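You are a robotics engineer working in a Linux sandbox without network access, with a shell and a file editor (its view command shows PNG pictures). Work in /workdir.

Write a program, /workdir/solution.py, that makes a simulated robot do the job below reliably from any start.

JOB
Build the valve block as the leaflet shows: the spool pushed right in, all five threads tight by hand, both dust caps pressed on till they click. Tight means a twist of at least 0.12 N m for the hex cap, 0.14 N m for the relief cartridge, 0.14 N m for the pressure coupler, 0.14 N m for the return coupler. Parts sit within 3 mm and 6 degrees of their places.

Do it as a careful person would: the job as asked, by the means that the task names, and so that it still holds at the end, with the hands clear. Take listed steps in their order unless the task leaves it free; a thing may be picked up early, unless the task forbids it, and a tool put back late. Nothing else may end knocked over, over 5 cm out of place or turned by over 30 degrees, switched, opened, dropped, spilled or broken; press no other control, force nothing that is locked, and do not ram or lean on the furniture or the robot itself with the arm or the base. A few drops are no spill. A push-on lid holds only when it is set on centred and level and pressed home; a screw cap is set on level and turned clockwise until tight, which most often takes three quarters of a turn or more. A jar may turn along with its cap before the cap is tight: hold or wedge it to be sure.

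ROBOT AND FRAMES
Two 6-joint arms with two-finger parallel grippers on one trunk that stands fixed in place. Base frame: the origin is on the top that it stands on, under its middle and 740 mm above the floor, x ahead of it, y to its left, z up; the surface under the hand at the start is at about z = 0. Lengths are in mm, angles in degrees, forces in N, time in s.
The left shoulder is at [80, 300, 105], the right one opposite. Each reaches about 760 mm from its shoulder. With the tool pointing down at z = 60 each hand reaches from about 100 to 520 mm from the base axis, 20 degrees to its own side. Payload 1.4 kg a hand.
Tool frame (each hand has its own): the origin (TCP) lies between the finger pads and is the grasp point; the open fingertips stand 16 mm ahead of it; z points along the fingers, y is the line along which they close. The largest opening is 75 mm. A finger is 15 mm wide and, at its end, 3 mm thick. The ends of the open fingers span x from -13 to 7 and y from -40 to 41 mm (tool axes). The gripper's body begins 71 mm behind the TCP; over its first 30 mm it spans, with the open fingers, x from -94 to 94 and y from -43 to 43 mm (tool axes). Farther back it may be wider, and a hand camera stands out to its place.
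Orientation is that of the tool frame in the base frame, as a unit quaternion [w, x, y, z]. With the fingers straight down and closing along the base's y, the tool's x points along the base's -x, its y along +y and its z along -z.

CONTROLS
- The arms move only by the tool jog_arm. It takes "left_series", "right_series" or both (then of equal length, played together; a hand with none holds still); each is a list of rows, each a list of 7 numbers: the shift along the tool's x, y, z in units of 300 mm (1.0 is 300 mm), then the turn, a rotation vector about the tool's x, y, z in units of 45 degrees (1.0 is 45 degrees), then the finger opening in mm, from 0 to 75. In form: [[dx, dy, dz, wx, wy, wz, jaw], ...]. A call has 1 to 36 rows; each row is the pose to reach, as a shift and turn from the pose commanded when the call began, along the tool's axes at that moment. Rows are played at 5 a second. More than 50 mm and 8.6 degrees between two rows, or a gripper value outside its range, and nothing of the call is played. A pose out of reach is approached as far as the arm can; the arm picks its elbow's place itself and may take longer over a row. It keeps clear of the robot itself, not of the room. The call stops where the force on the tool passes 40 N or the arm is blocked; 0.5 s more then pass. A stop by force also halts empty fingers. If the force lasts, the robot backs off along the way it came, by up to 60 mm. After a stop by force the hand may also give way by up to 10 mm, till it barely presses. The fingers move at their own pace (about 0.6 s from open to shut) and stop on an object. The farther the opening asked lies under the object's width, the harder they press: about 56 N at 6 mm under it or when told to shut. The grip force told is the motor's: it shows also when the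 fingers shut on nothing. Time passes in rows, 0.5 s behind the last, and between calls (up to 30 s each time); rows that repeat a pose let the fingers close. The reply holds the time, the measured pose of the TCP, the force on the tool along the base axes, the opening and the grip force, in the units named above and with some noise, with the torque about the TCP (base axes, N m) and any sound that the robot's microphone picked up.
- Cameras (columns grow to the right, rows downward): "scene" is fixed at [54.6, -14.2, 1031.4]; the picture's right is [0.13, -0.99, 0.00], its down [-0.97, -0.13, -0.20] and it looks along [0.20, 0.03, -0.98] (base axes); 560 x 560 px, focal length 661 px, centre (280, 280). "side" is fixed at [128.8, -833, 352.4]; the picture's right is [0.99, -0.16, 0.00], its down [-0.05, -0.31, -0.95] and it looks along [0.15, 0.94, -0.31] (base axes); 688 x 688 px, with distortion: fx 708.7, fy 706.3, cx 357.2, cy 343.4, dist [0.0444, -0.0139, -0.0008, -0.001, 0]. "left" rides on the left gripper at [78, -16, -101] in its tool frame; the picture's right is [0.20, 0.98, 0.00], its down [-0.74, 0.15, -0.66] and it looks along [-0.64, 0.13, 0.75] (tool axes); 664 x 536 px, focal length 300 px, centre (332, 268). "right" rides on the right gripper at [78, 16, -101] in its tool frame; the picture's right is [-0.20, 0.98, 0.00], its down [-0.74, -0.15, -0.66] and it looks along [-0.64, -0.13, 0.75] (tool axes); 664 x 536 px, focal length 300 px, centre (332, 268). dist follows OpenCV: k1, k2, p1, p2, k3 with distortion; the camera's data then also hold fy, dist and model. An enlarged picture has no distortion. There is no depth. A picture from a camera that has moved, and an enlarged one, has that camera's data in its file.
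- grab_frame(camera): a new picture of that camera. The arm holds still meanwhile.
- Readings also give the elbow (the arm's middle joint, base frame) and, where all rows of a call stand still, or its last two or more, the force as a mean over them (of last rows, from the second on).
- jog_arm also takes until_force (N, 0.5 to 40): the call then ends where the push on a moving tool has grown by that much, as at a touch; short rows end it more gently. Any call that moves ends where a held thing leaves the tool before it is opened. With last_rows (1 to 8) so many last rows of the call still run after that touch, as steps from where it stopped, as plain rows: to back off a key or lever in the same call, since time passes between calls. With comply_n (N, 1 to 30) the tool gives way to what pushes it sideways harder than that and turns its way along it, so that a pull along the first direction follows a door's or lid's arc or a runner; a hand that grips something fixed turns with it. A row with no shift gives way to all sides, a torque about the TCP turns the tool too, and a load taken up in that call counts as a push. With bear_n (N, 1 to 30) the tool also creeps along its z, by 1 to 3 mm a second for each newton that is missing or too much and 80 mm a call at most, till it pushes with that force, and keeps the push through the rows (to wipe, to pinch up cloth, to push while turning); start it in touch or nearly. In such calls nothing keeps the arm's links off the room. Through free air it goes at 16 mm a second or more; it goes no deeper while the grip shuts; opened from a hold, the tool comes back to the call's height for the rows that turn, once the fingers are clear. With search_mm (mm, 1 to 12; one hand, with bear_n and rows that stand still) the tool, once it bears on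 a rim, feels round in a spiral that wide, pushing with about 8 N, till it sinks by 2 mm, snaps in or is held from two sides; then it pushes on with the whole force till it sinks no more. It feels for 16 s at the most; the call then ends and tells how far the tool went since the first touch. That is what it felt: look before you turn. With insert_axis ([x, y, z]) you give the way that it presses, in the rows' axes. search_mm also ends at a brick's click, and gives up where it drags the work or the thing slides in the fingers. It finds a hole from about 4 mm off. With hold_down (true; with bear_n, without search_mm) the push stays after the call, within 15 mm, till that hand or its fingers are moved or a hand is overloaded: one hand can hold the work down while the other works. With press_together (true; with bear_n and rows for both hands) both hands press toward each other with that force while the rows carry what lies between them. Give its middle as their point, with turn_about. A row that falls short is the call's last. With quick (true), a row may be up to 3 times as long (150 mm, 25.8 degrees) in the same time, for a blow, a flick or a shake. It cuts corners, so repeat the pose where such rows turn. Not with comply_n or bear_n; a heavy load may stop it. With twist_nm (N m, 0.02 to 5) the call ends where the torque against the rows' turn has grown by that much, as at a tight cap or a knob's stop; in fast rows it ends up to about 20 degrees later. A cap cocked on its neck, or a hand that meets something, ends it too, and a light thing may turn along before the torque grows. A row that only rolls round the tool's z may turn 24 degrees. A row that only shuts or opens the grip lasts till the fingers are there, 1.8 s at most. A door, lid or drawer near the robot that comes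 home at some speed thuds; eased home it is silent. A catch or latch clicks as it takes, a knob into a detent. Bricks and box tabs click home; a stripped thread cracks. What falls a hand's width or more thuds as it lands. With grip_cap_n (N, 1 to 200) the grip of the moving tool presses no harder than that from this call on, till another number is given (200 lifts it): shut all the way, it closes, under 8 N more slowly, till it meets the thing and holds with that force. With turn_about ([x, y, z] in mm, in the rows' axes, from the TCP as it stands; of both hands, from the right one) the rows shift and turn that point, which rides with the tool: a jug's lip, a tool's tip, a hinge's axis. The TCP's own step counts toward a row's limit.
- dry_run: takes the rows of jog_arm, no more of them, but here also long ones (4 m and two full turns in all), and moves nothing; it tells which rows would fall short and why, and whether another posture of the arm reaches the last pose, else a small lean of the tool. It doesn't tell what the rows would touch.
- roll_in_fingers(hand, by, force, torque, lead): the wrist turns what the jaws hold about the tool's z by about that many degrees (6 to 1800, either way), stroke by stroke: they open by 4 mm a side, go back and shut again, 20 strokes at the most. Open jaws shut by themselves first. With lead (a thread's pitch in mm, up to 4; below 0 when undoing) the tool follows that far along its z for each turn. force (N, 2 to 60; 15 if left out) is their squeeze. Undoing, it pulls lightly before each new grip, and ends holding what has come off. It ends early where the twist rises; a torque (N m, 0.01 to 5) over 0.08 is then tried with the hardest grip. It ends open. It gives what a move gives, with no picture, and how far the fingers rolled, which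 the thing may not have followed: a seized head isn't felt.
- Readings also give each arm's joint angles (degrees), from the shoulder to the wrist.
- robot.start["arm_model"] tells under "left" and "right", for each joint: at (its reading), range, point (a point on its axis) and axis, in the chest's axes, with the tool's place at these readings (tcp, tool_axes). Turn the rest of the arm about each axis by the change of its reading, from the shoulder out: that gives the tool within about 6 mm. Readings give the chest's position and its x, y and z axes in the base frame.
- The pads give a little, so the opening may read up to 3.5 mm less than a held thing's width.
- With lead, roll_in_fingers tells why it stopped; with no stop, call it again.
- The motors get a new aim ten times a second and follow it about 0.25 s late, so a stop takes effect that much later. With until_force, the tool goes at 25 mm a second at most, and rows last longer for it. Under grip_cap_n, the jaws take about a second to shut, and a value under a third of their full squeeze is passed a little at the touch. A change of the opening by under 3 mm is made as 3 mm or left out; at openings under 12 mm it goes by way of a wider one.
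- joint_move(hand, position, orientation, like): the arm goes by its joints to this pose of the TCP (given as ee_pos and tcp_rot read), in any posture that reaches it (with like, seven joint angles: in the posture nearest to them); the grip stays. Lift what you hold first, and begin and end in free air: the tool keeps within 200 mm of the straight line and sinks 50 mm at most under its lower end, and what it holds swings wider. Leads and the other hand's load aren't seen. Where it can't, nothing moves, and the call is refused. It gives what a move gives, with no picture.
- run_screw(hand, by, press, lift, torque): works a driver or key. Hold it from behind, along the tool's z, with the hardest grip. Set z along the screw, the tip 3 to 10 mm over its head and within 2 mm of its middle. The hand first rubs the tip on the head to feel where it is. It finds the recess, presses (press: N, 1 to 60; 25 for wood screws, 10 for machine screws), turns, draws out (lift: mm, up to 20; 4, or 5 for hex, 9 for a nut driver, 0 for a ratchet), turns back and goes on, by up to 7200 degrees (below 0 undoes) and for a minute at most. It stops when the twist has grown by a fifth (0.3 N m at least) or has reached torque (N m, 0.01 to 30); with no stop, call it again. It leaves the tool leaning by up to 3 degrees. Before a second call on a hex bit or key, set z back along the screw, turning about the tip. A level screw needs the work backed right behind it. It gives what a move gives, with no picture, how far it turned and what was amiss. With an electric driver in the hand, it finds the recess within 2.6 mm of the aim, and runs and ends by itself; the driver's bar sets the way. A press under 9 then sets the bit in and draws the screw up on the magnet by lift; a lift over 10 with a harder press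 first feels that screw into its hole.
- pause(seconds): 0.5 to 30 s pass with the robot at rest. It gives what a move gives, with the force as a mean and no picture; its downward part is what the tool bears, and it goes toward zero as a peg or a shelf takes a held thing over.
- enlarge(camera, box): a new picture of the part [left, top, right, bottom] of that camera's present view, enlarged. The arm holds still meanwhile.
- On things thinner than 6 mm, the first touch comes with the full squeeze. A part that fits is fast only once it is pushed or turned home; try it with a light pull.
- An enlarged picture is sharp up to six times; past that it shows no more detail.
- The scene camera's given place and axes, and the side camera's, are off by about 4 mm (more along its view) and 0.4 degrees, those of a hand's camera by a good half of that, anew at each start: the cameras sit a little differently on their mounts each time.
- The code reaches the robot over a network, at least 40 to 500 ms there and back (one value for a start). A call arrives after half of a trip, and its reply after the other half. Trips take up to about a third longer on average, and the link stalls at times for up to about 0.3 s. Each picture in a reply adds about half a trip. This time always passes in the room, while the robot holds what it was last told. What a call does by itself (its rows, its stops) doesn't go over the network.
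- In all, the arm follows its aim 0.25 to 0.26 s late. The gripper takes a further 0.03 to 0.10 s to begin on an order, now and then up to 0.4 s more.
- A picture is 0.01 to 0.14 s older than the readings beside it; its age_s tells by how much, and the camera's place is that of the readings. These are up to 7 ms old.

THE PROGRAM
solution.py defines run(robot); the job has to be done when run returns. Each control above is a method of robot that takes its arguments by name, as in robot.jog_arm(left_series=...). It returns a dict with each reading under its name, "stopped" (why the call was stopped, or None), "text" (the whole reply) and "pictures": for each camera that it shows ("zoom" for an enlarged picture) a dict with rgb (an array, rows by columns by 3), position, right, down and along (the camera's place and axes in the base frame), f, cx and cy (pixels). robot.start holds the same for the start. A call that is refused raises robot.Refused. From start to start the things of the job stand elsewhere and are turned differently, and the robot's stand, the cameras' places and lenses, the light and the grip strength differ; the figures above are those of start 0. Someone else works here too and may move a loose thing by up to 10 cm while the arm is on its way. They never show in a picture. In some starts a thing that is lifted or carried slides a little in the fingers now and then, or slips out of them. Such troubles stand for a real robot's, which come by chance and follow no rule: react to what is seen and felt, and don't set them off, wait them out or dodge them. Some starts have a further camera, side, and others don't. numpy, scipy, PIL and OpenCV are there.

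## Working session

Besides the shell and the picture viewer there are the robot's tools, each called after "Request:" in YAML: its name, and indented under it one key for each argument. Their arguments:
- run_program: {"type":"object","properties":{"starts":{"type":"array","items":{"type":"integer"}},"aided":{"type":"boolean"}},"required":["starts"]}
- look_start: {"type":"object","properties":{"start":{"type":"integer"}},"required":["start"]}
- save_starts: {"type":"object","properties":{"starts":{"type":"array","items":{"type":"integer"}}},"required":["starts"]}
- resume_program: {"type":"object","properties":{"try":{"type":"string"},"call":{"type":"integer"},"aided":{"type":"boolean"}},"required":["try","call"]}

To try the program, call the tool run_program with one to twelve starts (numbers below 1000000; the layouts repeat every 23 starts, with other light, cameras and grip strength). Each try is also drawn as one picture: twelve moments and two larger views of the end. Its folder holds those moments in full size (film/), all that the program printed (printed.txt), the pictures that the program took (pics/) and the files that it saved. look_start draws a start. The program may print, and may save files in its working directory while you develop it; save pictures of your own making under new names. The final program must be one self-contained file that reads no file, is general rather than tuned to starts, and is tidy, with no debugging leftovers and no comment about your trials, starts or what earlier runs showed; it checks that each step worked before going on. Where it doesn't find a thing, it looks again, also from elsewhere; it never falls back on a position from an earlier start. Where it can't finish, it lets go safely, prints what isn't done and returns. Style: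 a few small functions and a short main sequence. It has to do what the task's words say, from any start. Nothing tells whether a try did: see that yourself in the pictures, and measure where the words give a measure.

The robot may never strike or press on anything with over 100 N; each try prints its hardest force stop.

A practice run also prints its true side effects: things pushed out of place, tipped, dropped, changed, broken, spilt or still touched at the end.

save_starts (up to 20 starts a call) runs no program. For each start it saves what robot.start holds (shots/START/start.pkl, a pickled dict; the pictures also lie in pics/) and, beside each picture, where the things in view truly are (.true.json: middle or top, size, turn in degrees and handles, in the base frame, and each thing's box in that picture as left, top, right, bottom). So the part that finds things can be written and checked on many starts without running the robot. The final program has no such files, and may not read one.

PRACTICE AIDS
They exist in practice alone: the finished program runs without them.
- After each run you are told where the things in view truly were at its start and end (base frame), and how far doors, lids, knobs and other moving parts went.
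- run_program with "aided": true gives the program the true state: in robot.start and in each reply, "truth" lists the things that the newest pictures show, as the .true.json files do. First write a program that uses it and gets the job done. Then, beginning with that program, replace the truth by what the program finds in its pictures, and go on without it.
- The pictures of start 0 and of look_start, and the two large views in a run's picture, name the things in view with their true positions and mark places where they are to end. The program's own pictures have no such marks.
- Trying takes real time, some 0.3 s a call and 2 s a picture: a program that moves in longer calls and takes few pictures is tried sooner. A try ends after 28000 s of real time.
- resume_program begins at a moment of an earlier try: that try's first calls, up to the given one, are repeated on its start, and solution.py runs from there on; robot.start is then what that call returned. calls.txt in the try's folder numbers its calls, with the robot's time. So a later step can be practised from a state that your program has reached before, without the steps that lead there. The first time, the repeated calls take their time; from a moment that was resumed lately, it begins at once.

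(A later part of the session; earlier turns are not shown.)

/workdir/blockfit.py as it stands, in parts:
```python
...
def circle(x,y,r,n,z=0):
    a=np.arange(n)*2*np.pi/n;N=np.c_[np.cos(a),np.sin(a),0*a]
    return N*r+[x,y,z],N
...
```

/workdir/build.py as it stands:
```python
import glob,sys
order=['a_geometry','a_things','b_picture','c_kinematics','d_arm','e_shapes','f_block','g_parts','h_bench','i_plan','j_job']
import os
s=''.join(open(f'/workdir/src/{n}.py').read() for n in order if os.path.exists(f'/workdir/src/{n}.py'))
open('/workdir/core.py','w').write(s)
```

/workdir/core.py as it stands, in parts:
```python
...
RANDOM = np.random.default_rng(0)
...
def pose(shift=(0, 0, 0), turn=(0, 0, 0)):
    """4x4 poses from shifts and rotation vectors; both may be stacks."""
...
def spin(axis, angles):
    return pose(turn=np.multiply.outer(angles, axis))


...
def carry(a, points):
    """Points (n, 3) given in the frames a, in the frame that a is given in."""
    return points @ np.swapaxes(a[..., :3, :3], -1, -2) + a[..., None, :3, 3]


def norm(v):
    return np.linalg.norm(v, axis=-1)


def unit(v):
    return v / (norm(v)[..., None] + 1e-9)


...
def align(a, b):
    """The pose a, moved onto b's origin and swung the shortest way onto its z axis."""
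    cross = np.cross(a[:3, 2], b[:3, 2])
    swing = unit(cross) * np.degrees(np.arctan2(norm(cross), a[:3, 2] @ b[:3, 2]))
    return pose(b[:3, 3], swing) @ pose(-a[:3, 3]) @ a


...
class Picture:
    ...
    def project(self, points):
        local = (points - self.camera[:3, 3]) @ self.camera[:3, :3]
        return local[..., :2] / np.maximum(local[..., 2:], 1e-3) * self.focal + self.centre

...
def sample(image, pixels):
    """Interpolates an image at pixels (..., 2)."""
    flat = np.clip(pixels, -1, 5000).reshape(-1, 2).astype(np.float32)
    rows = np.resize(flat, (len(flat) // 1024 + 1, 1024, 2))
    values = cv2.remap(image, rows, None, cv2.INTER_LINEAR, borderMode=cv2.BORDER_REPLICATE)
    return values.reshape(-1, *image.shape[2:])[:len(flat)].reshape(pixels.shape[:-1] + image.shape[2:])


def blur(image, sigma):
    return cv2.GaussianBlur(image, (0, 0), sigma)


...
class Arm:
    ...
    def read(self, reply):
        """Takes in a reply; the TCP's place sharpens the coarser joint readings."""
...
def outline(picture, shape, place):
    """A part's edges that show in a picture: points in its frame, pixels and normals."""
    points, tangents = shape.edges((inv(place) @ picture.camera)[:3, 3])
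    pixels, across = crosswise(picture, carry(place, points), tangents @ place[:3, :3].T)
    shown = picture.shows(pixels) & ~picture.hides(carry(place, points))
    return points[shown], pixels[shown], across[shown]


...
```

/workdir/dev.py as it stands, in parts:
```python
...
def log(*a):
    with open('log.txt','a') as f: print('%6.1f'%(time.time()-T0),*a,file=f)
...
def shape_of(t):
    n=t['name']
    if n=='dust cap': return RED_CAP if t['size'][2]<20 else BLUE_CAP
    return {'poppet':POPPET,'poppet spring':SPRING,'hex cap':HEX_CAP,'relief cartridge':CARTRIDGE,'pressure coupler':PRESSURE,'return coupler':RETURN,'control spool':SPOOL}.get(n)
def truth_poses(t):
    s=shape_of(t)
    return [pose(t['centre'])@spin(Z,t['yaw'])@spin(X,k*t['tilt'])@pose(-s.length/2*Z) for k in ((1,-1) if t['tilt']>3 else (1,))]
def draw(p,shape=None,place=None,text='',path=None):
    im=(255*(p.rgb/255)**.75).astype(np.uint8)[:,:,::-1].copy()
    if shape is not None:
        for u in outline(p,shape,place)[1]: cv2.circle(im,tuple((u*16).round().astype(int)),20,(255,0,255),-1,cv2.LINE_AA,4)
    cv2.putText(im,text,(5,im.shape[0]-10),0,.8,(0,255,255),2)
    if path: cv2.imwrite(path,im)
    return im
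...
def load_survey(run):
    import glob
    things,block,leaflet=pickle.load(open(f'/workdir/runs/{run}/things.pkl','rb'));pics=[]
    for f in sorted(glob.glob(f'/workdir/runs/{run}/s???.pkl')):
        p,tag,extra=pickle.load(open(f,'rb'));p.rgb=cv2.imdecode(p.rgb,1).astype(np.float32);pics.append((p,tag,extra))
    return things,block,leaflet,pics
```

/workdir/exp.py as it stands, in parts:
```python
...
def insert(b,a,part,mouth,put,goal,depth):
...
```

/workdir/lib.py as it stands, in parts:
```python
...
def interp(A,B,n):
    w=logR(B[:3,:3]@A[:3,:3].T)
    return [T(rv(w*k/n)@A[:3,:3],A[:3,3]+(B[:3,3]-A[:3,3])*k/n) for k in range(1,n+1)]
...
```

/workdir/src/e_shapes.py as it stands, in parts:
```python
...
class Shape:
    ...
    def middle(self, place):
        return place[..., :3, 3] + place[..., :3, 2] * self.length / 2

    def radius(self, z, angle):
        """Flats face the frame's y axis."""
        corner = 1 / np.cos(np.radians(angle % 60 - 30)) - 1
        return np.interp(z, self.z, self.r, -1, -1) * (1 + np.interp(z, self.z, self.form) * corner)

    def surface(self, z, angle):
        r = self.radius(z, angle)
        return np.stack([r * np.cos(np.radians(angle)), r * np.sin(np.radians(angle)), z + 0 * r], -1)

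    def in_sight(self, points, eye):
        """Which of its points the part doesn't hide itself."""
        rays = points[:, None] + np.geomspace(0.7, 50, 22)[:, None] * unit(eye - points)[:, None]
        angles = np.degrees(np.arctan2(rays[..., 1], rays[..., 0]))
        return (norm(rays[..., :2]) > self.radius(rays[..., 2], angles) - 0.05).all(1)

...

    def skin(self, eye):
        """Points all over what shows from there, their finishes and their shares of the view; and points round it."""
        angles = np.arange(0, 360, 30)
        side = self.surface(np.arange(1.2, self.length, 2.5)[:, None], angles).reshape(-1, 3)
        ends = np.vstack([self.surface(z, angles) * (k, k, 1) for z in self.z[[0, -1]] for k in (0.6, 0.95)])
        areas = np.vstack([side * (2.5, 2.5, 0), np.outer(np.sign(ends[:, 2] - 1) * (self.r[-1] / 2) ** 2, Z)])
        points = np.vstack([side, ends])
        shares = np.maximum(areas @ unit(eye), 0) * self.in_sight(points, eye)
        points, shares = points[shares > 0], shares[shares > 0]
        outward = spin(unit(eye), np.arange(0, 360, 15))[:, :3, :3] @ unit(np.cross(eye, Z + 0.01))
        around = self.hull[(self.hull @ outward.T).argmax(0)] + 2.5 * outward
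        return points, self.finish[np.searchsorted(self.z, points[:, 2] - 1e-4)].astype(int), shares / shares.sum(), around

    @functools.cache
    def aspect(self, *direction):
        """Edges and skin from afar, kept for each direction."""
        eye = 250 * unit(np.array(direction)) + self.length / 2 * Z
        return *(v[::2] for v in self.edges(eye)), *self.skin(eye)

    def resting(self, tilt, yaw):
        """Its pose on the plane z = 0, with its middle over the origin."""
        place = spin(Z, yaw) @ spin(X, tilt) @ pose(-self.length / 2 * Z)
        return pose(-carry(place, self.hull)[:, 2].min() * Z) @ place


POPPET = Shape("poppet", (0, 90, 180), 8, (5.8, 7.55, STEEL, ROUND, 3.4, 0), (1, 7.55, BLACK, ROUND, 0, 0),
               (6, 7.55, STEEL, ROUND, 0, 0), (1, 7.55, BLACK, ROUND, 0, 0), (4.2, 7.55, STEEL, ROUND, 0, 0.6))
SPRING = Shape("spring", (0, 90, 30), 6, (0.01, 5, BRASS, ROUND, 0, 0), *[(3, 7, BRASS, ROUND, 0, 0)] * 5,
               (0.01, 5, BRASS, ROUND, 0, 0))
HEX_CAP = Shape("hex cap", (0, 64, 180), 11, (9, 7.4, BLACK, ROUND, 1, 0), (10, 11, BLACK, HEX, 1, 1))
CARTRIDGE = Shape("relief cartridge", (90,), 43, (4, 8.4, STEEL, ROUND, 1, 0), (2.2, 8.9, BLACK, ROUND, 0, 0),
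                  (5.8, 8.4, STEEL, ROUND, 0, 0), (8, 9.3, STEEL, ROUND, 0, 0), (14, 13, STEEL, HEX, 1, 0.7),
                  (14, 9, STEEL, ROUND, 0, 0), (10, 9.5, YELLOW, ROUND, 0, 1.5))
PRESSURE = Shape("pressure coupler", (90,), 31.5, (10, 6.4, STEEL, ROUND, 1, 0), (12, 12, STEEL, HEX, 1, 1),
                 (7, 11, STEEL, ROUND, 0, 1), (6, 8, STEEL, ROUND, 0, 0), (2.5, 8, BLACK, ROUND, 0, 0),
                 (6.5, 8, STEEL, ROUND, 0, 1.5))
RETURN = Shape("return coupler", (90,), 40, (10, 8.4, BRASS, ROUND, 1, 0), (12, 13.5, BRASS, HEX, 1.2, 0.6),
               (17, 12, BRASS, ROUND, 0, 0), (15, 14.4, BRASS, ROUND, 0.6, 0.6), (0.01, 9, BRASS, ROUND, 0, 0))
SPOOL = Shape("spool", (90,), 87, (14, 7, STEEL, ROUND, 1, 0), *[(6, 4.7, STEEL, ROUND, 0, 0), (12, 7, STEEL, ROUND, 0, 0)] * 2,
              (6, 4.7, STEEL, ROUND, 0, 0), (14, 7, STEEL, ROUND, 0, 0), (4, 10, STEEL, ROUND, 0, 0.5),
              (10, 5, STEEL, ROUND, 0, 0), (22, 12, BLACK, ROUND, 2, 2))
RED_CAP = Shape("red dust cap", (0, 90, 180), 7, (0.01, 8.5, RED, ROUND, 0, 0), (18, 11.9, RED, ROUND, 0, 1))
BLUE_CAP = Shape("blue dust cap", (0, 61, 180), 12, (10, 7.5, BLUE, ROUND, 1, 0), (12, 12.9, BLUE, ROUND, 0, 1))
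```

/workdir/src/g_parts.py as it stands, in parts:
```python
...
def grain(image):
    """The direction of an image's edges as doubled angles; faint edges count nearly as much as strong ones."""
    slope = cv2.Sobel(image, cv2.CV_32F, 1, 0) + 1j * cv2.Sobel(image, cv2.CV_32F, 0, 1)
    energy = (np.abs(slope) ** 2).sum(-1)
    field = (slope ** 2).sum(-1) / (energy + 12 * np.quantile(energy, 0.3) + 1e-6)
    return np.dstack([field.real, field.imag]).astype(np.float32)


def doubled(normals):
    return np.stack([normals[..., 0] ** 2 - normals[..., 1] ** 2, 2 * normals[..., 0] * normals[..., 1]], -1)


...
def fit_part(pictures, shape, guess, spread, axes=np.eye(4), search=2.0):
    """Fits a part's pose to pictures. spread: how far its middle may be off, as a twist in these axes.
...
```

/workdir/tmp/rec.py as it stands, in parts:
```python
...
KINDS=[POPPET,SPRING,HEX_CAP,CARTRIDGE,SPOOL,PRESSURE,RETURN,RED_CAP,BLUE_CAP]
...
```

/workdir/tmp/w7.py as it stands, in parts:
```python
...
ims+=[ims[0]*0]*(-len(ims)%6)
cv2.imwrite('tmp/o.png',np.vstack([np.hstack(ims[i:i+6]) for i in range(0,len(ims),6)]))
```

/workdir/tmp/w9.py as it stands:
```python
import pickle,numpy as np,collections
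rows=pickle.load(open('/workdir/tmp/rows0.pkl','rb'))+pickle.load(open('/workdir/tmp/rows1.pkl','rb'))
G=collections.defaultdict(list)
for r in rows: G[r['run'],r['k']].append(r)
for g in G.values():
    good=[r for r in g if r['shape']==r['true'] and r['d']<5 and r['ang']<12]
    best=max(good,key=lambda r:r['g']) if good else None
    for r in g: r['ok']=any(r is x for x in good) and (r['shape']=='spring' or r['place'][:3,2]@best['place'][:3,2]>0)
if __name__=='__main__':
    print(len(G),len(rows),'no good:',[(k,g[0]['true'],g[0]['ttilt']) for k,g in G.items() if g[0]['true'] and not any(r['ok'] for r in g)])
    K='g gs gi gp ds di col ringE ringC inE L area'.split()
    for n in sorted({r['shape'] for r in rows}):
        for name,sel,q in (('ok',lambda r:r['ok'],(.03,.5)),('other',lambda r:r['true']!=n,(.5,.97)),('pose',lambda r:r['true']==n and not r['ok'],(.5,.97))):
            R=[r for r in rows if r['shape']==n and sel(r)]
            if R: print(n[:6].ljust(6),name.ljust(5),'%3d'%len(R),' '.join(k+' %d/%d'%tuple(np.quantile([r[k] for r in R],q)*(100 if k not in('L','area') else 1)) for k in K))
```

```bash
cd /workdir; cat > tmp/w10.py <<'E'
from rec import *
from w9 import *
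SH={s.name:s for s in KINDS}
sc=lambda r:r['gp']*r['col']**.25*(1-r['ringC'])**.5*(r['L']/200)**.5*(.85 if r['tilt'] in(180,30) else 1)
show=[]
for k,g in G.items():
    g.sort(key=lambda r:-sc(r));ok=[r for r in g if r['ok']];bad=[r for r in g if not r['ok'] and r['d']<12]
    if bad and ok and sc(bad[0])>.9*sc(ok[0]): show+=[(k,ok[0]),(k,bad[0])]
print('low ok',sorted((round(max(sc(r) for r in g if r['ok']),2).item(),g[0]['true'][:3]) for g in G.values() if g[0]['true'])[:14])
print('none',sorted(((round(sc(g[0]),2).item(),g[0]['shape'][:3]) for g in G.values() if not g[0]['true']),reverse=True)[:8])
ims=[]
for k,r in show[:18]:
    p=load_survey('014_start'+k[0])[3][k[1]][0];s=SH[r['shape']];u=outline(p,s,r['place'])[1];c=(u.min(0)+u.max(0))/2;z=150/(np.ptp(u,axis=0).max()*.75)
    im=cv2.warpAffine(draw(p),np.array([[z,0,150-z*c[0]],[0,z,150-z*c[1]]]),(300,300),flags=cv2.INTER_CUBIC)
    for v in (u-c)*z+150: cv2.circle(im,tuple((v*16).round().astype(int)),18,(255,0,255),-1,cv2.LINE_AA,4)
    cv2.putText(im,'%s %d %s%d %.2f %s'%(*k,s.name[:3],r['tilt'],sc(r),'ok'*r['ok']),(5,290),0,.6,(0,255,255),2);ims.append(im)
ims+=[ims[0]*0]*(-len(ims)%6)
cv2.imwrite('tmp/o.png',np.vstack([np.hstack(ims[i:i+6]) for i in range(0,len(ims),6)]))
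E
python3 tmp/w10.py
```

```text
low ok [(0.27, 'pre'), (0.39, 'pop'), (0.39, 'spr'), (0.44, 'spr'), (0.46, 'pop'), (0.47, 'spr'), (0.47, 'spr'), (0.48, 'pop'), (0.48, 'pop'), (0.49, 'pop'), (0.5, 'spr'), (0.51, 'spr'), (0.52, 'spr'), (0.53, 'pre')]
none [(0.61, 'spr'), (0.39, 'pop'), (0.37, 'rel'), (0.37, 'rel'), (0.36, 'rel'), (0.35, 'rel'), (0.33, 'rel'), (0.28, 'rel')]Traceback (most recent call last):
  File "/workdir/tmp/w10.py", line 16, in <module>
    cv2.putText(im,'%s %d %s%d %.2f %s'%(*k,s.name[:3],r['tilt'],sc(r),'ok'*r['ok']),(5,290),0,.6,(0,255,255),2);ims.append(im)
                                                                       ~~~~^~~~~~~~
TypeError: can't multiply sequence by non-int of type 'numpy.bool'
```

View /workdir/tmp/o.png

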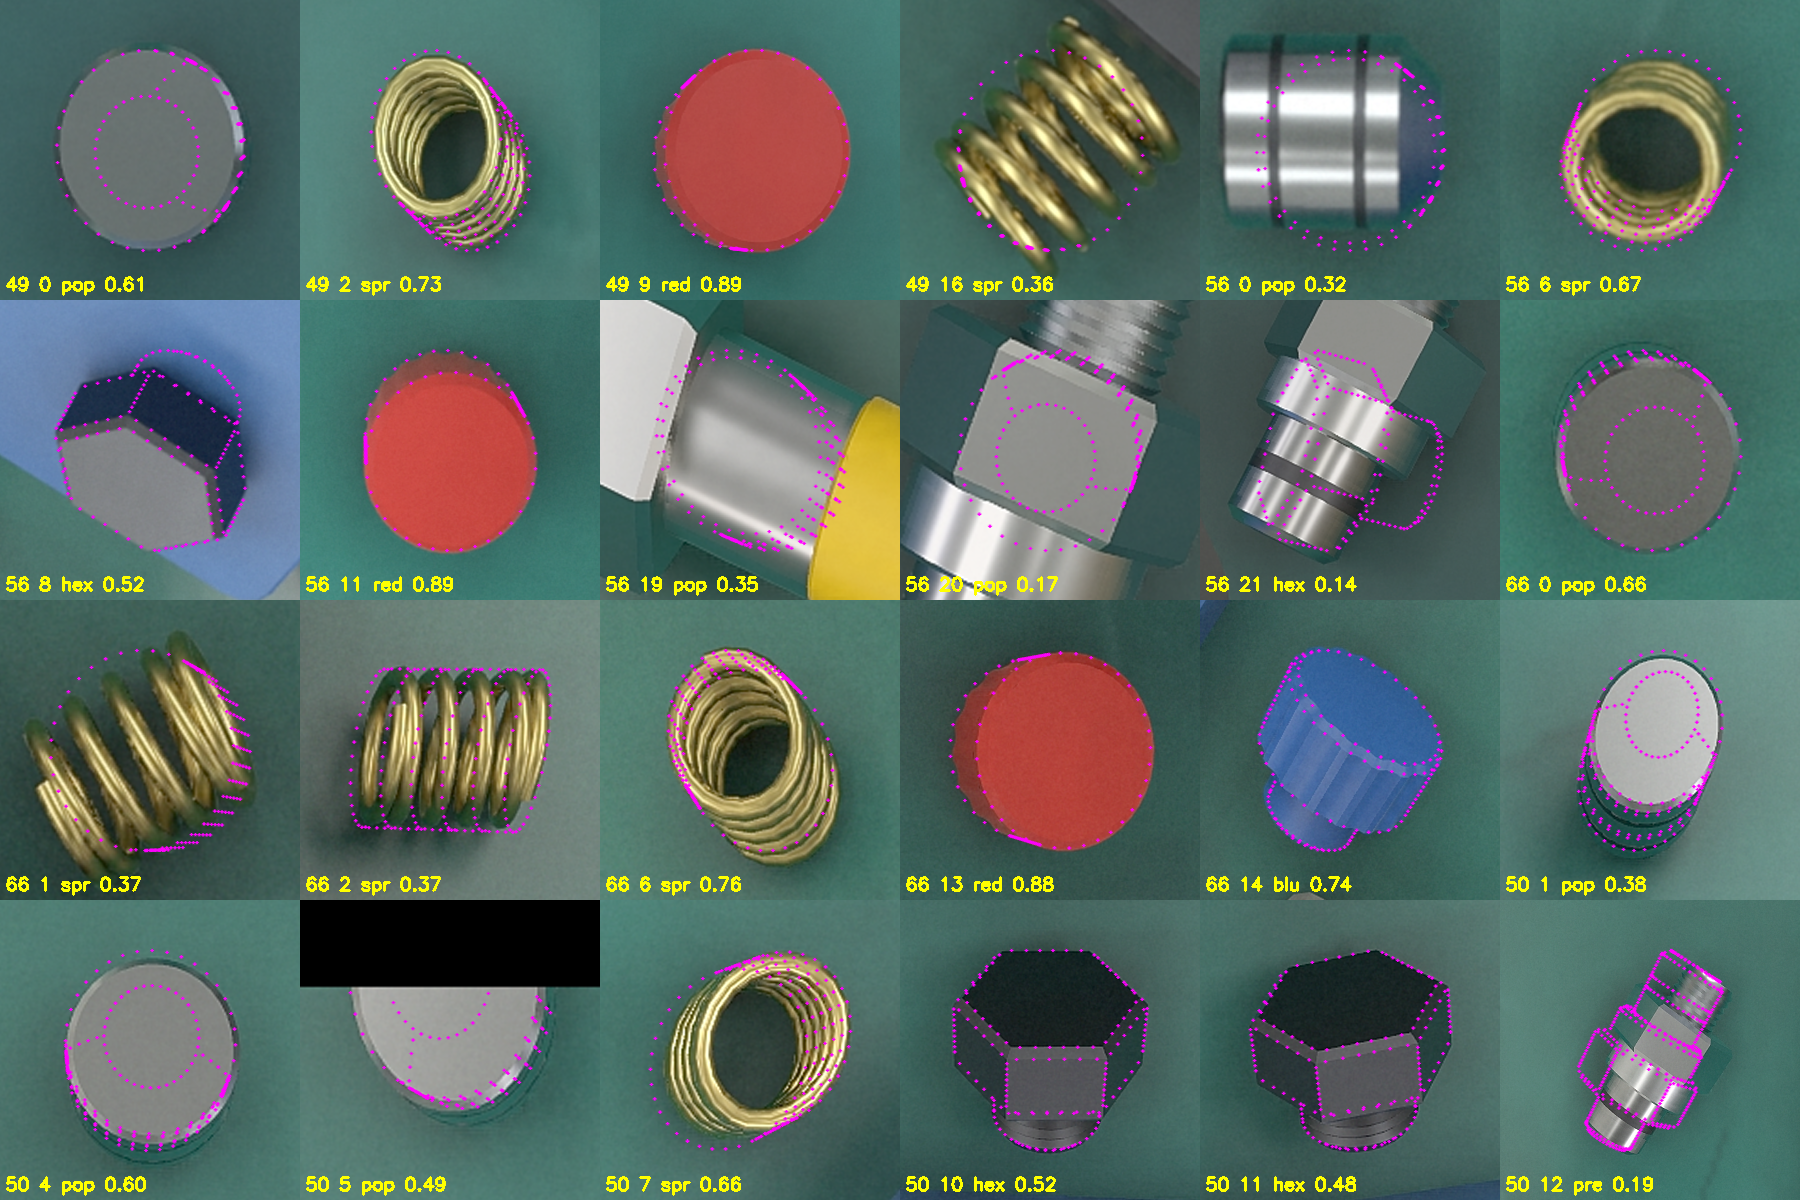

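```bash
cd /workdir; sed -i "s/'ok'\*r\['ok'\]/'ok'*int(r['ok'])/" tmp/w10.py; python3 tmp/w10.py >/dev/null && python3 -c "
import cv2;i=cv2.imread('tmp/o.png');cv2.imwrite('tmp/o.png',cv2.resize(i,None,fx=.8,fy=.8,interpolation=cv2.INTER_AREA))"
```

```text
(no output)
```

View /workdir/tmp/o.png

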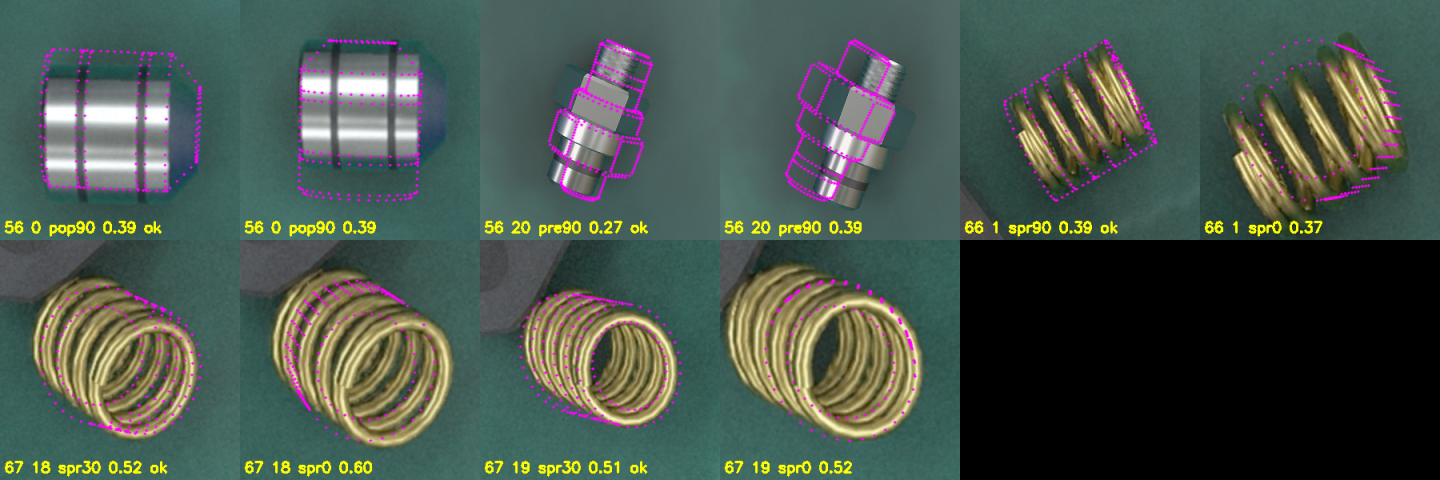

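```bash
cd /workdir; python3 - <<'E'
s=open('src/e_shapes.py').read()
old=s[s.index('    def skin(self, eye):'):s.index('    def resting(self')]
new='''    def skin(self, eye):
        """Points spread evenly over what shows from there, their finishes, and points just outside it."""
        z, r = np.r_[0, self.z, self.length], np.r_[0, self.r, 0]
        way = np.r_[0, np.hypot(np.diff(z), np.diff(r)).cumsum()]
        z, r = (np.interp(np.arange(0.5, way[-1], 1), way, v)[:, None] for v in (z, r))
        z = z.clip(*self.z[[0, -1]])
        points = self.surface(z, np.arange(0, 360, 6))
        points[..., :2] *= (r / self.radius(z, 30))[..., None]
        view = align(np.eye(4), pose(turn=unit(np.cross(Z, eye)) * np.degrees(np.arccos(unit(eye)[2]))))[:3, :3]
        points = points.reshape(-1, 3)[np.argsort(-points.reshape(-1, 3) @ eye)]
        cells = (points @ view[:, :2] / 1.6).round().astype(int) + 80
        points = points[np.unique(cells @ (1000, 1), return_index=True)[1]]
        mask = np.zeros((160, 160), np.uint8)
        mask[tuple(cells.T)] = 1
        around = (np.argwhere(cv2.dilate(mask, None) > mask) - 80) * 1.6 @ view[:, :2].T
        return points, self.finish[np.searchsorted(self.z, points[:, 2] - 1e-4)].astype(int), around + view[:, 2] * (points @ view[:, 2]).mean()

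    @functools.cache
    def aspect(self, *direction):
        """Edges and skin from afar, kept for each direction."""
        return *self.edges(250 * unit(np.array(direction)) + self.length / 2 * Z), *self.skin(np.array(direction))

'''
s=s.replace(old,new)
s=s.replace("align(np.eye(4), pose(turn=unit(np.cross(Z, eye)) * np.degrees(np.arccos(unit(eye)[2]))))[:3, :3]","np.linalg.svd(eye[None])[2][::-1].T")
open('src/e_shapes.py','w').write(s)
s=open('src/g_parts.py').read().rstrip('\n')+'''


def tints(rgb, usual):
    """How well each pixel goes with each finish; usual is the bench's brightness."""
    red, green, blue = np.moveaxis(np.log(rgb + 10), -1, 0)
    redness, blueness = red - green, blue - green
    grey = np.exp(-(redness / 0.35) ** 2 - (blueness / 0.2) ** 2)
    dark = np.clip(1 - 3 * (green - np.log(usual + 10)), 0, 1)
    return np.dstack([grey, grey * dark, -5 * blueness - 0.75, -2.5 * blueness - 1, 3 * redness - 0.6, 5 * blueness - 0.5]).clip(0, 1)


class Overhead(Picture):
    """The surroundings of a point as the same camera would see them looking straight down, cell mm a pixel.

    Its maps tell how well each pixel goes with each finish, and with edges in eight directions."""

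    def __init__(self, picture, point, span, cell):
        eye, axis = picture.camera[:3, 3], np.arange(-span, span, cell / 2)
        smooth = blur(picture.rgb, max(0.3 * cell * picture.focal[0] / norm(eye - point), 0.7))
        rgb = sample(smooth, picture.project(point + axis[:, None] * X - axis[:, None, None] * Y))
        cx, cy = (span + (eye - point)[:2] * (1, -1)) / cell + 0.5
        super().__init__({"rgb": rgb[::2, ::2], "f": (eye - point)[2] / cell, "cx": cx, "cy": cy}, pose(eye, X * 180))
        directions = doubled(spin(Z, np.arange(8) * 22.5)[:, :2, 0])
        maps = np.dstack([tints(rgb, np.median(picture.rgb[::8, ::8, 1])), np.maximum(grain(np.sqrt(rgb)) @ directions.T, 0)])
        self.maps, self.cell = np.moveaxis(blur(maps.astype(np.float32), 0.8)[::2, ::2], -1, 0).copy(), cell

    def match(self, shape, place, reach=0):
        """The best match of a part within so many mm of a place, and where it lies; large parts count more."""
        n, sight = int(reach / self.cell), unit((self.camera[:3, 3] - shape.middle(place)) @ place[:3, :3])
        points, tangents, skin, finishes, around = shape.aspect(*(sight * 6).round()) if n else shape.aspect.__wrapped__(shape, *sight)
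        windows = np.lib.stride_tricks.sliding_window_view(self.maps, (2 * n + 1,) * 2, (1, 2))

        def gather(points, channels):
            cols, rows = (self.project(carry(place, points)) - n).round().astype(int).clip(0, windows.shape[1] - 1).T
            return windows[channels, rows, cols]

        runs = (self.project(carry(place, points + tangents)) - self.project(carry(place, points))) * self.cell
        channels = 6 + (np.arctan2(runs[:, 0], -runs[:, 1]) / np.pi * 8).round().astype(int) % 8
        edges = np.tensordot(norm(runs).astype(np.float32), gather(points, channels), 1) / np.sqrt(200 * norm(runs).sum())
        inside, outside = gather(skin, finishes).mean(0), gather(around, np.bincount(finishes).argmax()).mean(0)
        score = edges * np.sqrt(inside) * (1 - outside)
        row, col = np.unravel_index(score.argmax(), score.shape)
        self.parts = edges[row, col], inside[row, col], outside[row, col], norm(runs).sum()
        return score.max(), pose(((col - n) * self.cell, (n - row) * self.cell, 0)) @ place


'''
open('src/g_parts.py','w').write(s)
E
python3 build.py
cat > tmp/rec.py <<'E'
import sys,glob; sys.path.insert(0,'/workdir')
from dev import *
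KINDS=[POPPET,SPRING,HEX_CAP,CARTRIDGE,SPOOL,PRESSURE,RETURN,RED_CAP,BLUE_CAP]
def search(picture, shapes, point, reach, floor=0, cell=1., step=10):
    plan=Overhead(picture,point*(X+Y)+(floor+10)*Z,reach+60,cell);out=[]
    m=(len(plan.maps[0])//2-int((reach+25)/cell))
    for s in shapes:
        if plan.maps[int(s.finish.max()),m:-m,m:-m].max()<.4: continue
        for tilt in s.rests:
            for yaw in range(0,360 if tilt%180 else 60 if s.flats else 1,step):
                sc,place=plan.match(s,pose(point*(X+Y)+floor*Z)@s.resting(tilt,yaw),reach);out.append((sc,plan.parts,0,s,tilt,place))
    return sorted(out,key=lambda o:-o[0])
E
cat > tmp/w8.py <<'E'
from rec import *
rows=[]
for run in sorted(glob.glob('runs/014_*'))[int(sys.argv[1])::2]:
    things,block,leaflet,pics=load_survey(run[5:])
    for k,(p,i,c) in enumerate(pics):
        t=things[i];s=shape_of(t);floor=11 if s is SPOOL else (8.5 if c[2]>17 else 0) if s else c[2]
        r=search(p,KINDS,c+RANDOM.uniform(-5,5,3),12 if s else 25,floor);chosen=[]
        for h in r:
            if h[0]<.4*r[0][0] or any(o[3] is h[3] and o[4]==h[4] and o[5][:3,2]@h[5][:3,2]>.7 for o in chosen) or sum(o[3] is h[3] for o in chosen)>=(6 if h[3] is s else 2): continue
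            chosen.append(h)
        fine=Overhead(p,c,75,.5)
        for n,h in enumerate(chosen):
            f,met=fit_part([p],h[3],h[5],(2,2,1,4,4,6),search=1.5)
            ax=(max(abs(g[:3,2]@f[:3,2]) for g in truth_poses(t)) if t['tilt']>80 else np.cos(np.arccos(f[2,2])-np.radians(t['tilt']))) if s else 0
            sc=fine.match(h[3],f)[0];e,col,ring,L=fine.parts
            rows.append(dict(run=run[-2:],k=k,rank=n,true=s.name if s else None,shape=h[3].name,tilt=h[4],ttilt=t.get('tilt'),place=f,coarse=h[0],met=met,d=norm(h[3].middle(f)-c),ang=np.degrees(np.arccos(min(ax,1))),sc=sc,g=sc,gp=e/(L/200)**.5,col=col,ringC=ring,L=L))
pickle.dump(rows,open('tmp/rows%s.pkl'%sys.argv[1],'wb'))
E
time (python3 tmp/w8.py 0 & python3 tmp/w8.py 1; wait)
cat > tmp/w11.py <<'E'
from w9 import *
import itertools
res=[]
for a,c,e,f in itertools.product((0,.3,.5,1),(0,.25,.5,.75),(.25,.5,1),(0,1,2,3)):
    sc=lambda r:(max(r['gp'],1e-3)*r['L']**c*max(r['col'],1e-3)**e*(1-r['ringC']+1e-3)**f)**(1-a)*r['coarse']**a*(.9 if r['tilt'] in(180,30) else 1)
    m=[]
    for k,g in G.items():
        ok=[sc(r) for r in g if r['ok']];bad=[sc(r) for r in g if not r['ok'] and not(r['shape']==r['true'] and r['d']>12)]
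        if ok and bad: m.append((np.log(max(ok)/max(bad)),k,g[0]['true']))
    m.sort();res.append((sum(np.exp(-x[0]*8) for x in m),(a,c,e,f),m[:6]))
res.sort(key=lambda r:r[0])
for r in res[:5]+[r for r in res if r[1][1:]==(.5,.5,1)]: print(round(r[0],1),r[1],[(round(float(x[0]),2),*x[1],x[2][:3]) for x in r[2][:5]])
print('no good:',[(k,g[0]['true'],g[0]['ttilt']) for k,g in G.items() if g[0]['true'] and not any(r['ok'] for r in g)])
print('rank',collections.Counter(min(r['rank'] for r in g if r['ok']) for g in G.values() if any(r['ok'] for r in g)))
print('low ok',sorted((round(float(max([0]+[r['sc'] for r in g if r['ok']])),2),g[0]['true'][:3]) for g in G.values() if g[0]['true'])[:14])
print('none',sorted(((round(float(r['sc']),2),r['shape'][:3]) for g in G.values() if not g[0]['true'] for r in [max(g,key=lambda r:r['sc'])]),reverse=True)[:8])
E
python3 tmp/w11.py
```

```text
8.8 (0, 0.5, 0.25, 1) [(0.03, '56', 1, 'pop'), (0.04, '56', 0, 'pop'), (0.05, '67', 18, 'spr'), (0.07, '67', 3, 'spr'), (0.09, '56', 6, 'spr')]
9.0 (0, 0.5, 0.5, 1) [(-0.02, '56', 1, 'pop'), (-0.01, '56', 0, 'pop'), (0.04, '67', 18, 'spr'), (0.08, '49', 2, 'spr'), (0.11, '56', 6, 'spr')]
10.0 (0, 0.75, 0.5, 1) [(-0.08, '56', 1, 'pop'), (-0.05, '56', 0, 'pop'), (0.06, '67', 18, 'spr'), (0.08, '49', 2, 'spr'), (0.1, '56', 6, 'spr')]
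10.3 (0, 0.75, 0.5, 2) [(-0.08, '56', 1, 'pop'), (-0.08, '56', 0, 'pop'), (0.04, '67', 3, 'spr'), (0.07, '49', 2, 'spr'), (0.11, '56', 6, 'spr')]
10.9 (0, 0.25, 0.5, 1) [(-0.08, '67', 10, 'rel'), (0.02, '67', 18, 'spr'), (0.02, '56', 1, 'pop'), (0.04, '56', 0, 'pop'), (0.06, '67', 3, 'spr')]
9.0 (0, 0.5, 0.5, 1) [(-0.02, '56', 1, 'pop'), (-0.01, '56', 0, 'pop'), (0.04, '67', 18, 'spr'), (0.08, '49', 2, 'spr'), (0.11, '56', 6, 'spr')]
10.9 (0.3, 0.5, 0.5, 1) [(-0.1, '56', 1, 'pop'), (-0.01, '56', 0, 'pop'), (0.06, '67', 3, 'spr'), (0.07, '49', 2, 'spr'), (0.07, '67', 18, 'spr')]
14.7 (0.5, 0.5, 0.5, 1) [(-0.16, '56', 1, 'pop'), (-0.1, '56', 0, 'pop'), (0.02, '67', 3, 'spr'), (0.05, '66', 4, 'pop'), (0.06, '49', 2, 'spr')]
43.2 (1, 0.5, 0.5, 1) [(-0.32, '56', 0, 'pop'), (-0.32, '56', 1, 'pop'), (-0.18, '66', 4, 'pop'), (-0.07, '67', 3, 'spr'), (-0.02, '67', 10, 'rel')]
no good: []
rank Counter({0: 119, 1: 4, 2: 4, 4: 1})
low ok [(0.29, 'pre'), (0.31, 'pre'), (0.33, 'pop'), (0.33, 'spr'), (0.34, 'pop'), (0.34, 'pop'), (0.37, 'spr'), (0.39, 'red'), (0.4, 'pop'), (0.4, 'pop'), (0.4, 'spr'), (0.41, 'hex'), (0.41, 'pre'), (0.42, 'hex')]
none [(0.59, 'spr'), (0.24, 'pop'), (0.21, 'spr'), (0.21, 'hex'), (0.2, 'hex'), (0.18, 'pre'), (0.18, 'hex'), (0.17, 'spo')]
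real	1m31.826s
user	2m54.196s
sys	0m5.386s
```

```bash
cd /workdir; sed -i "s/^sc=lambda.*/sc=lambda r:r['sc']*(.9 if r['tilt'] in(180,30) else 1)/; s/>.9\*sc(ok/>.85*sc(ok/" tmp/w10.py; python3 tmp/w10.py >/dev/null && python3 -c "
import cv2;i=cv2.imread('tmp/o.png');cv2.imwrite('tmp/o.png',cv2.resize(i,None,fx=.8,fy=.8,interpolation=cv2.INTER_AREA))"
```

```text
Traceback (most recent call last):
  File "/workdir/tmp/w10.py", line 13, in <module>
    p=load_survey('014_start'+k[0])[3][k[1]][0];s=SH[r['shape']];u=outline(p,s,r['place'])[1];c=(u.min(0)+u.max(0))/2;z=150/(np.ptp(u,axis=0).max()*.75)
                                                                                                 ~~~~~^^^
ValueError: zero-size array to reduction operation minimum which has no identity
```

View /workdir/tmp/o.png

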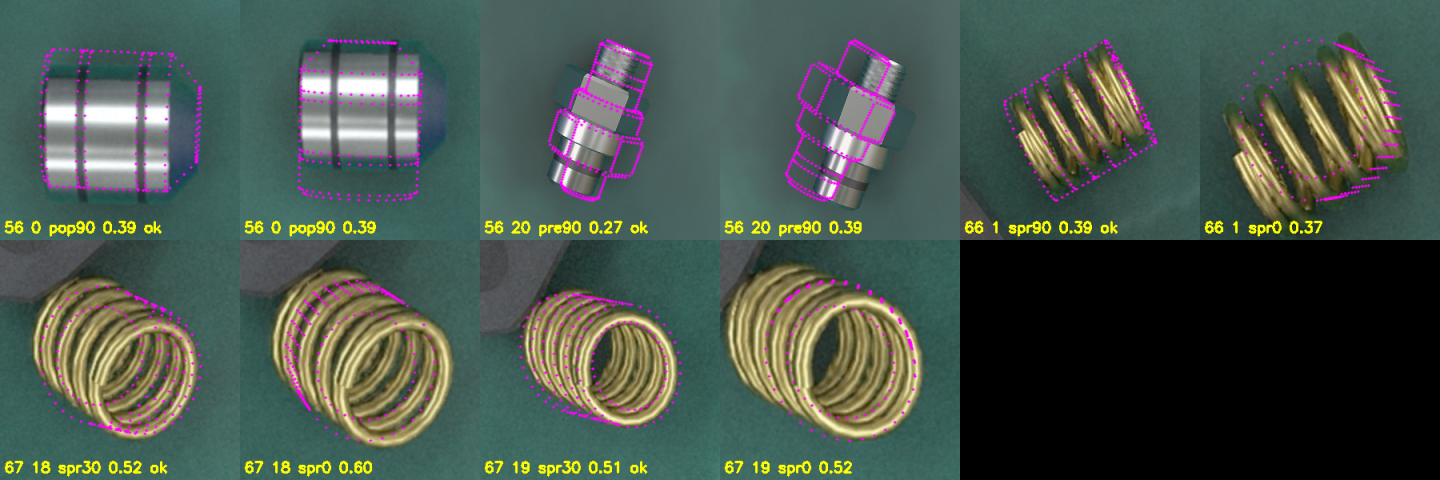

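```bash
cd /workdir; rm tmp/o.png; sed -i "s/u=outline(p,s,r\['place'\])\[1\];/u=p.project(carry(r['place'],s.edges((inv(r['place'])@p.camera)[:3,3])[0]));/" tmp/w10.py; python3 tmp/w10.py >/dev/null && python3 -c "
import cv2;i=cv2.imread('tmp/o.png');cv2.imwrite('tmp/o.png',cv2.resize(i,None,fx=.8,fy=.8,interpolation=cv2.INTER_AREA))"
```

```text
(no output)
```

View /workdir/tmp/o.png

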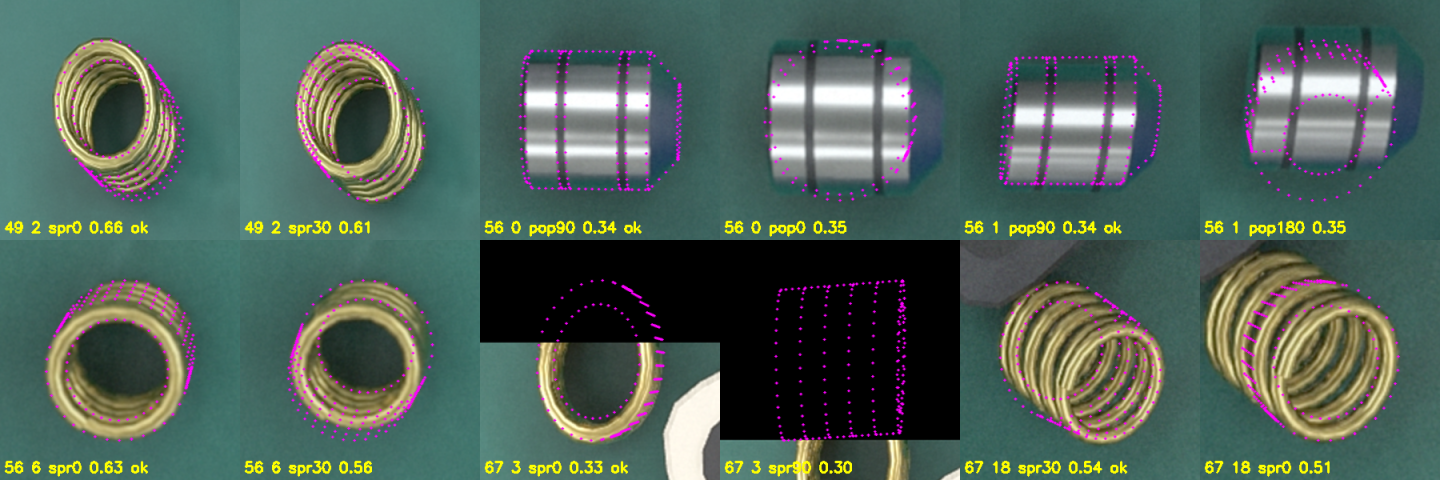

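```bash
cd /workdir; python3 - <<'E'
s=open('src/e_shapes.py').read()
old=s[s.index('    def skin(self, eye):'):s.index('    def resting(self')]
new='''    @functools.cache
    def aspect(self, *sight):
        """How it looks from afar: edges and their tangents, its skin and the finishes there, and points just outside."""
        view = np.linalg.svd([sight])[2][::-1].T
        points, tangents = self.edges(250 * unit(np.array(sight)) + self.length / 2 * Z)
        apart = np.unique((points @ view[:, :2] / 1.2).round() @ (1000, 1), return_index=True)[1]
        z, r = np.r_[0, self.z, self.length], np.r_[0, self.r, 0]
        way = np.r_[0, np.hypot(np.diff(z), np.diff(r)).cumsum()]
        z, r = (np.interp(np.arange(0.5, way[-1]), way, v)[:, None] for v in (z.clip(self.z[0]), r))
        skin = self.surface(z, np.arange(0, 360, 6), r).reshape(-1, 3)
        skin = skin[np.argsort(-skin @ sight)]
        cells = (skin @ view[:, :2] / 1.6).round().astype(int) + 80
        skin = skin[np.unique(cells @ (1000, 1), return_index=True)[1]]
        mask = np.zeros((160, 160), np.uint8)
        mask[tuple(cells.T)] = 1
        around = (np.argwhere(cv2.dilate(mask, None) > mask) - 80) * 1.6
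        around = np.insert(around, 2, (skin @ view[:, 2]).mean(), 1) @ view.T
        return points[apart], tangents[apart], skin, self.finish[np.searchsorted(self.z, skin[:, 2] - 1e-4)].astype(int), around

'''
s=s.replace(old,new)
old=s[s.index('    def radius(self'):s.index('    def in_sight')]
new='''    def radius(self, z, angle, flats=None):
        """Flats face the frame's y axis."""
        corner = 1 / np.cos(np.radians(angle % 60 - 30)) - 1
        return (np.interp(z, self.z, self.r, -1, -1) if flats is None else flats) * (1 + np.interp(z, self.z, self.form) * corner)

    def surface(self, z, angle, flats=None):
        r = self.radius(z, angle, flats)
        return np.stack([r * np.cos(np.radians(angle)), r * np.sin(np.radians(angle)), z + 0 * r], -1)

'''
s=s.replace(old,new)
open('src/e_shapes.py','w').write(s)
s=open('src/g_parts.py').read()
s=s.replace("np.maximum(grain(np.sqrt(rgb)) @ directions.T, 0)])","np.maximum(agreement, LEAK * agreement)])").replace("        maps = np.dstack([tints","        agreement = grain(np.sqrt(rgb)) @ directions.T\n        maps = np.dstack([tints").replace("class Overhead","LEAK=0\nclass Overhead")
s=s.replace("np.tensordot(norm(runs).astype(np.float32), gather(points, channels), 1) / np.sqrt(200 * norm(runs).sum())","np.tensordot(lengths, gather(points, channels), 1) / np.sqrt(150 * lengths.sum())").replace("        edges = np.tens","        lengths = np.maximum(norm(runs), 1.1).astype(np.float32)\n        edges = np.tens").replace("norm(runs).sum()","lengths.sum()")
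open('src/g_parts.py','w').write(s)
s=open('tmp/w8.py').read().replace("rows=[]","rows=[];import core;core.LEAK=float(sys.argv[2])").replace('L/200','L/150');open('tmp/w8.py','w').write(s)
E
python3 build.py; for k in 0 .35; do (python3 tmp/w8.py 0 $k & python3 tmp/w8.py 1 $k; wait); python3 tmp/w11.py | sed '4,5d;7,9d'; done
```

```text
9.5 (0, 0.5, 1, 1) [(-0.1, '67', 3, 'spr'), (-0.07, '67', 10, 'rel'), (0.02, '56', 1, 'pop'), (0.11, '56', 0, 'pop'), (0.13, '49', 2, 'spr')]
10.3 (0, 0.75, 1, 1) [(-0.17, '67', 3, 'spr'), (0.02, '56', 1, 'pop'), (0.1, '56', 0, 'pop'), (0.15, '56', 6, 'spr'), (0.16, '49', 2, 'spr')]
11.1 (0, 0.5, 0.5, 1) [(-0.15, '67', 3, 'spr'), (-0.06, '67', 10, 'rel'), (0.04, '56', 1, 'pop'), (0.05, '56', 0, 'pop'), (0.13, '49', 2, 'spr')]
11.1 (0, 0.5, 0.5, 1) [(-0.15, '67', 3, 'spr'), (-0.06, '67', 10, 'rel'), (0.04, '56', 1, 'pop'), (0.05, '56', 0, 'pop'), (0.13, '49', 2, 'spr')]
no good: []
rank Counter({0: 122, 1: 3, 3: 2, 4: 1})
low ok [(0.24, 'pop'), (0.27, 'spr'), (0.28, 'pre'), (0.31, 'pre'), (0.34, 'pop'), (0.34, 'pop'), (0.36, 'rel'), (0.37, 'spr'), (0.37, 'spr'), (0.41, 'pop'), (0.41, 'pop'), (0.41, 'spr'), (0.42, 'pop'), (0.42, 'spr')]
none [(0.58, 'spr'), (0.21, 'spr'), (0.21, 'hex'), (0.21, 'hex'), (0.21, 'hex'), (0.19, 'pre'), (0.18, 'pre'), (0.17, 'spo')]
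7.6 (0, 0.5, 1, 1) [(-0.11, '67', 3, 'spr'), (0.02, '56', 1, 'pop'), (0.11, '56', 0, 'pop'), (0.12, '49', 2, 'spr'), (0.19, '56', 6, 'spr')]
7.9 (0, 0.5, 1, 2) [(-0.04, '67', 3, 'spr'), (-0.01, '56', 1, 'pop'), (-0.0, '67', 10, 'rel'), (0.07, '56', 0, 'pop'), (0.12, '49', 2, 'spr')]
8.2 (0, 0.25, 1, 1) [(-0.04, '67', 3, 'spr'), (0.01, '56', 1, 'pop'), (0.05, '67', 10, 'rel'), (0.09, '49', 2, 'spr'), (0.11, '56', 0, 'pop')]
9.2 (0, 0.5, 0.5, 1) [(-0.16, '67', 3, 'spr'), (0.04, '56', 1, 'pop'), (0.05, '56', 0, 'pop'), (0.12, '49', 2, 'spr'), (0.15, '56', 6, 'spr')]
no good: []
rank Counter({0: 120, 1: 4, 3: 2, 4: 1, 2: 1})
low ok [(0.23, 'pop'), (0.24, 'pre'), (0.25, 'spr'), (0.27, 'pre'), (0.32, 'pop'), (0.32, 'pop'), (0.35, 'spr'), (0.35, 'spr'), (0.38, 'pop'), (0.4, 'pre'), (0.4, 'pre'), (0.4, 'spr'), (0.41, 'pop'), (0.41, 'pre')]
none [(0.56, 'spr'), (0.2, 'hex'), (0.2, 'hex'), (0.2, 'hex'), (0.2, 'hex'), (0.17, 'pre'), (0.16, 'pre'), (0.16, 'hex')]
```

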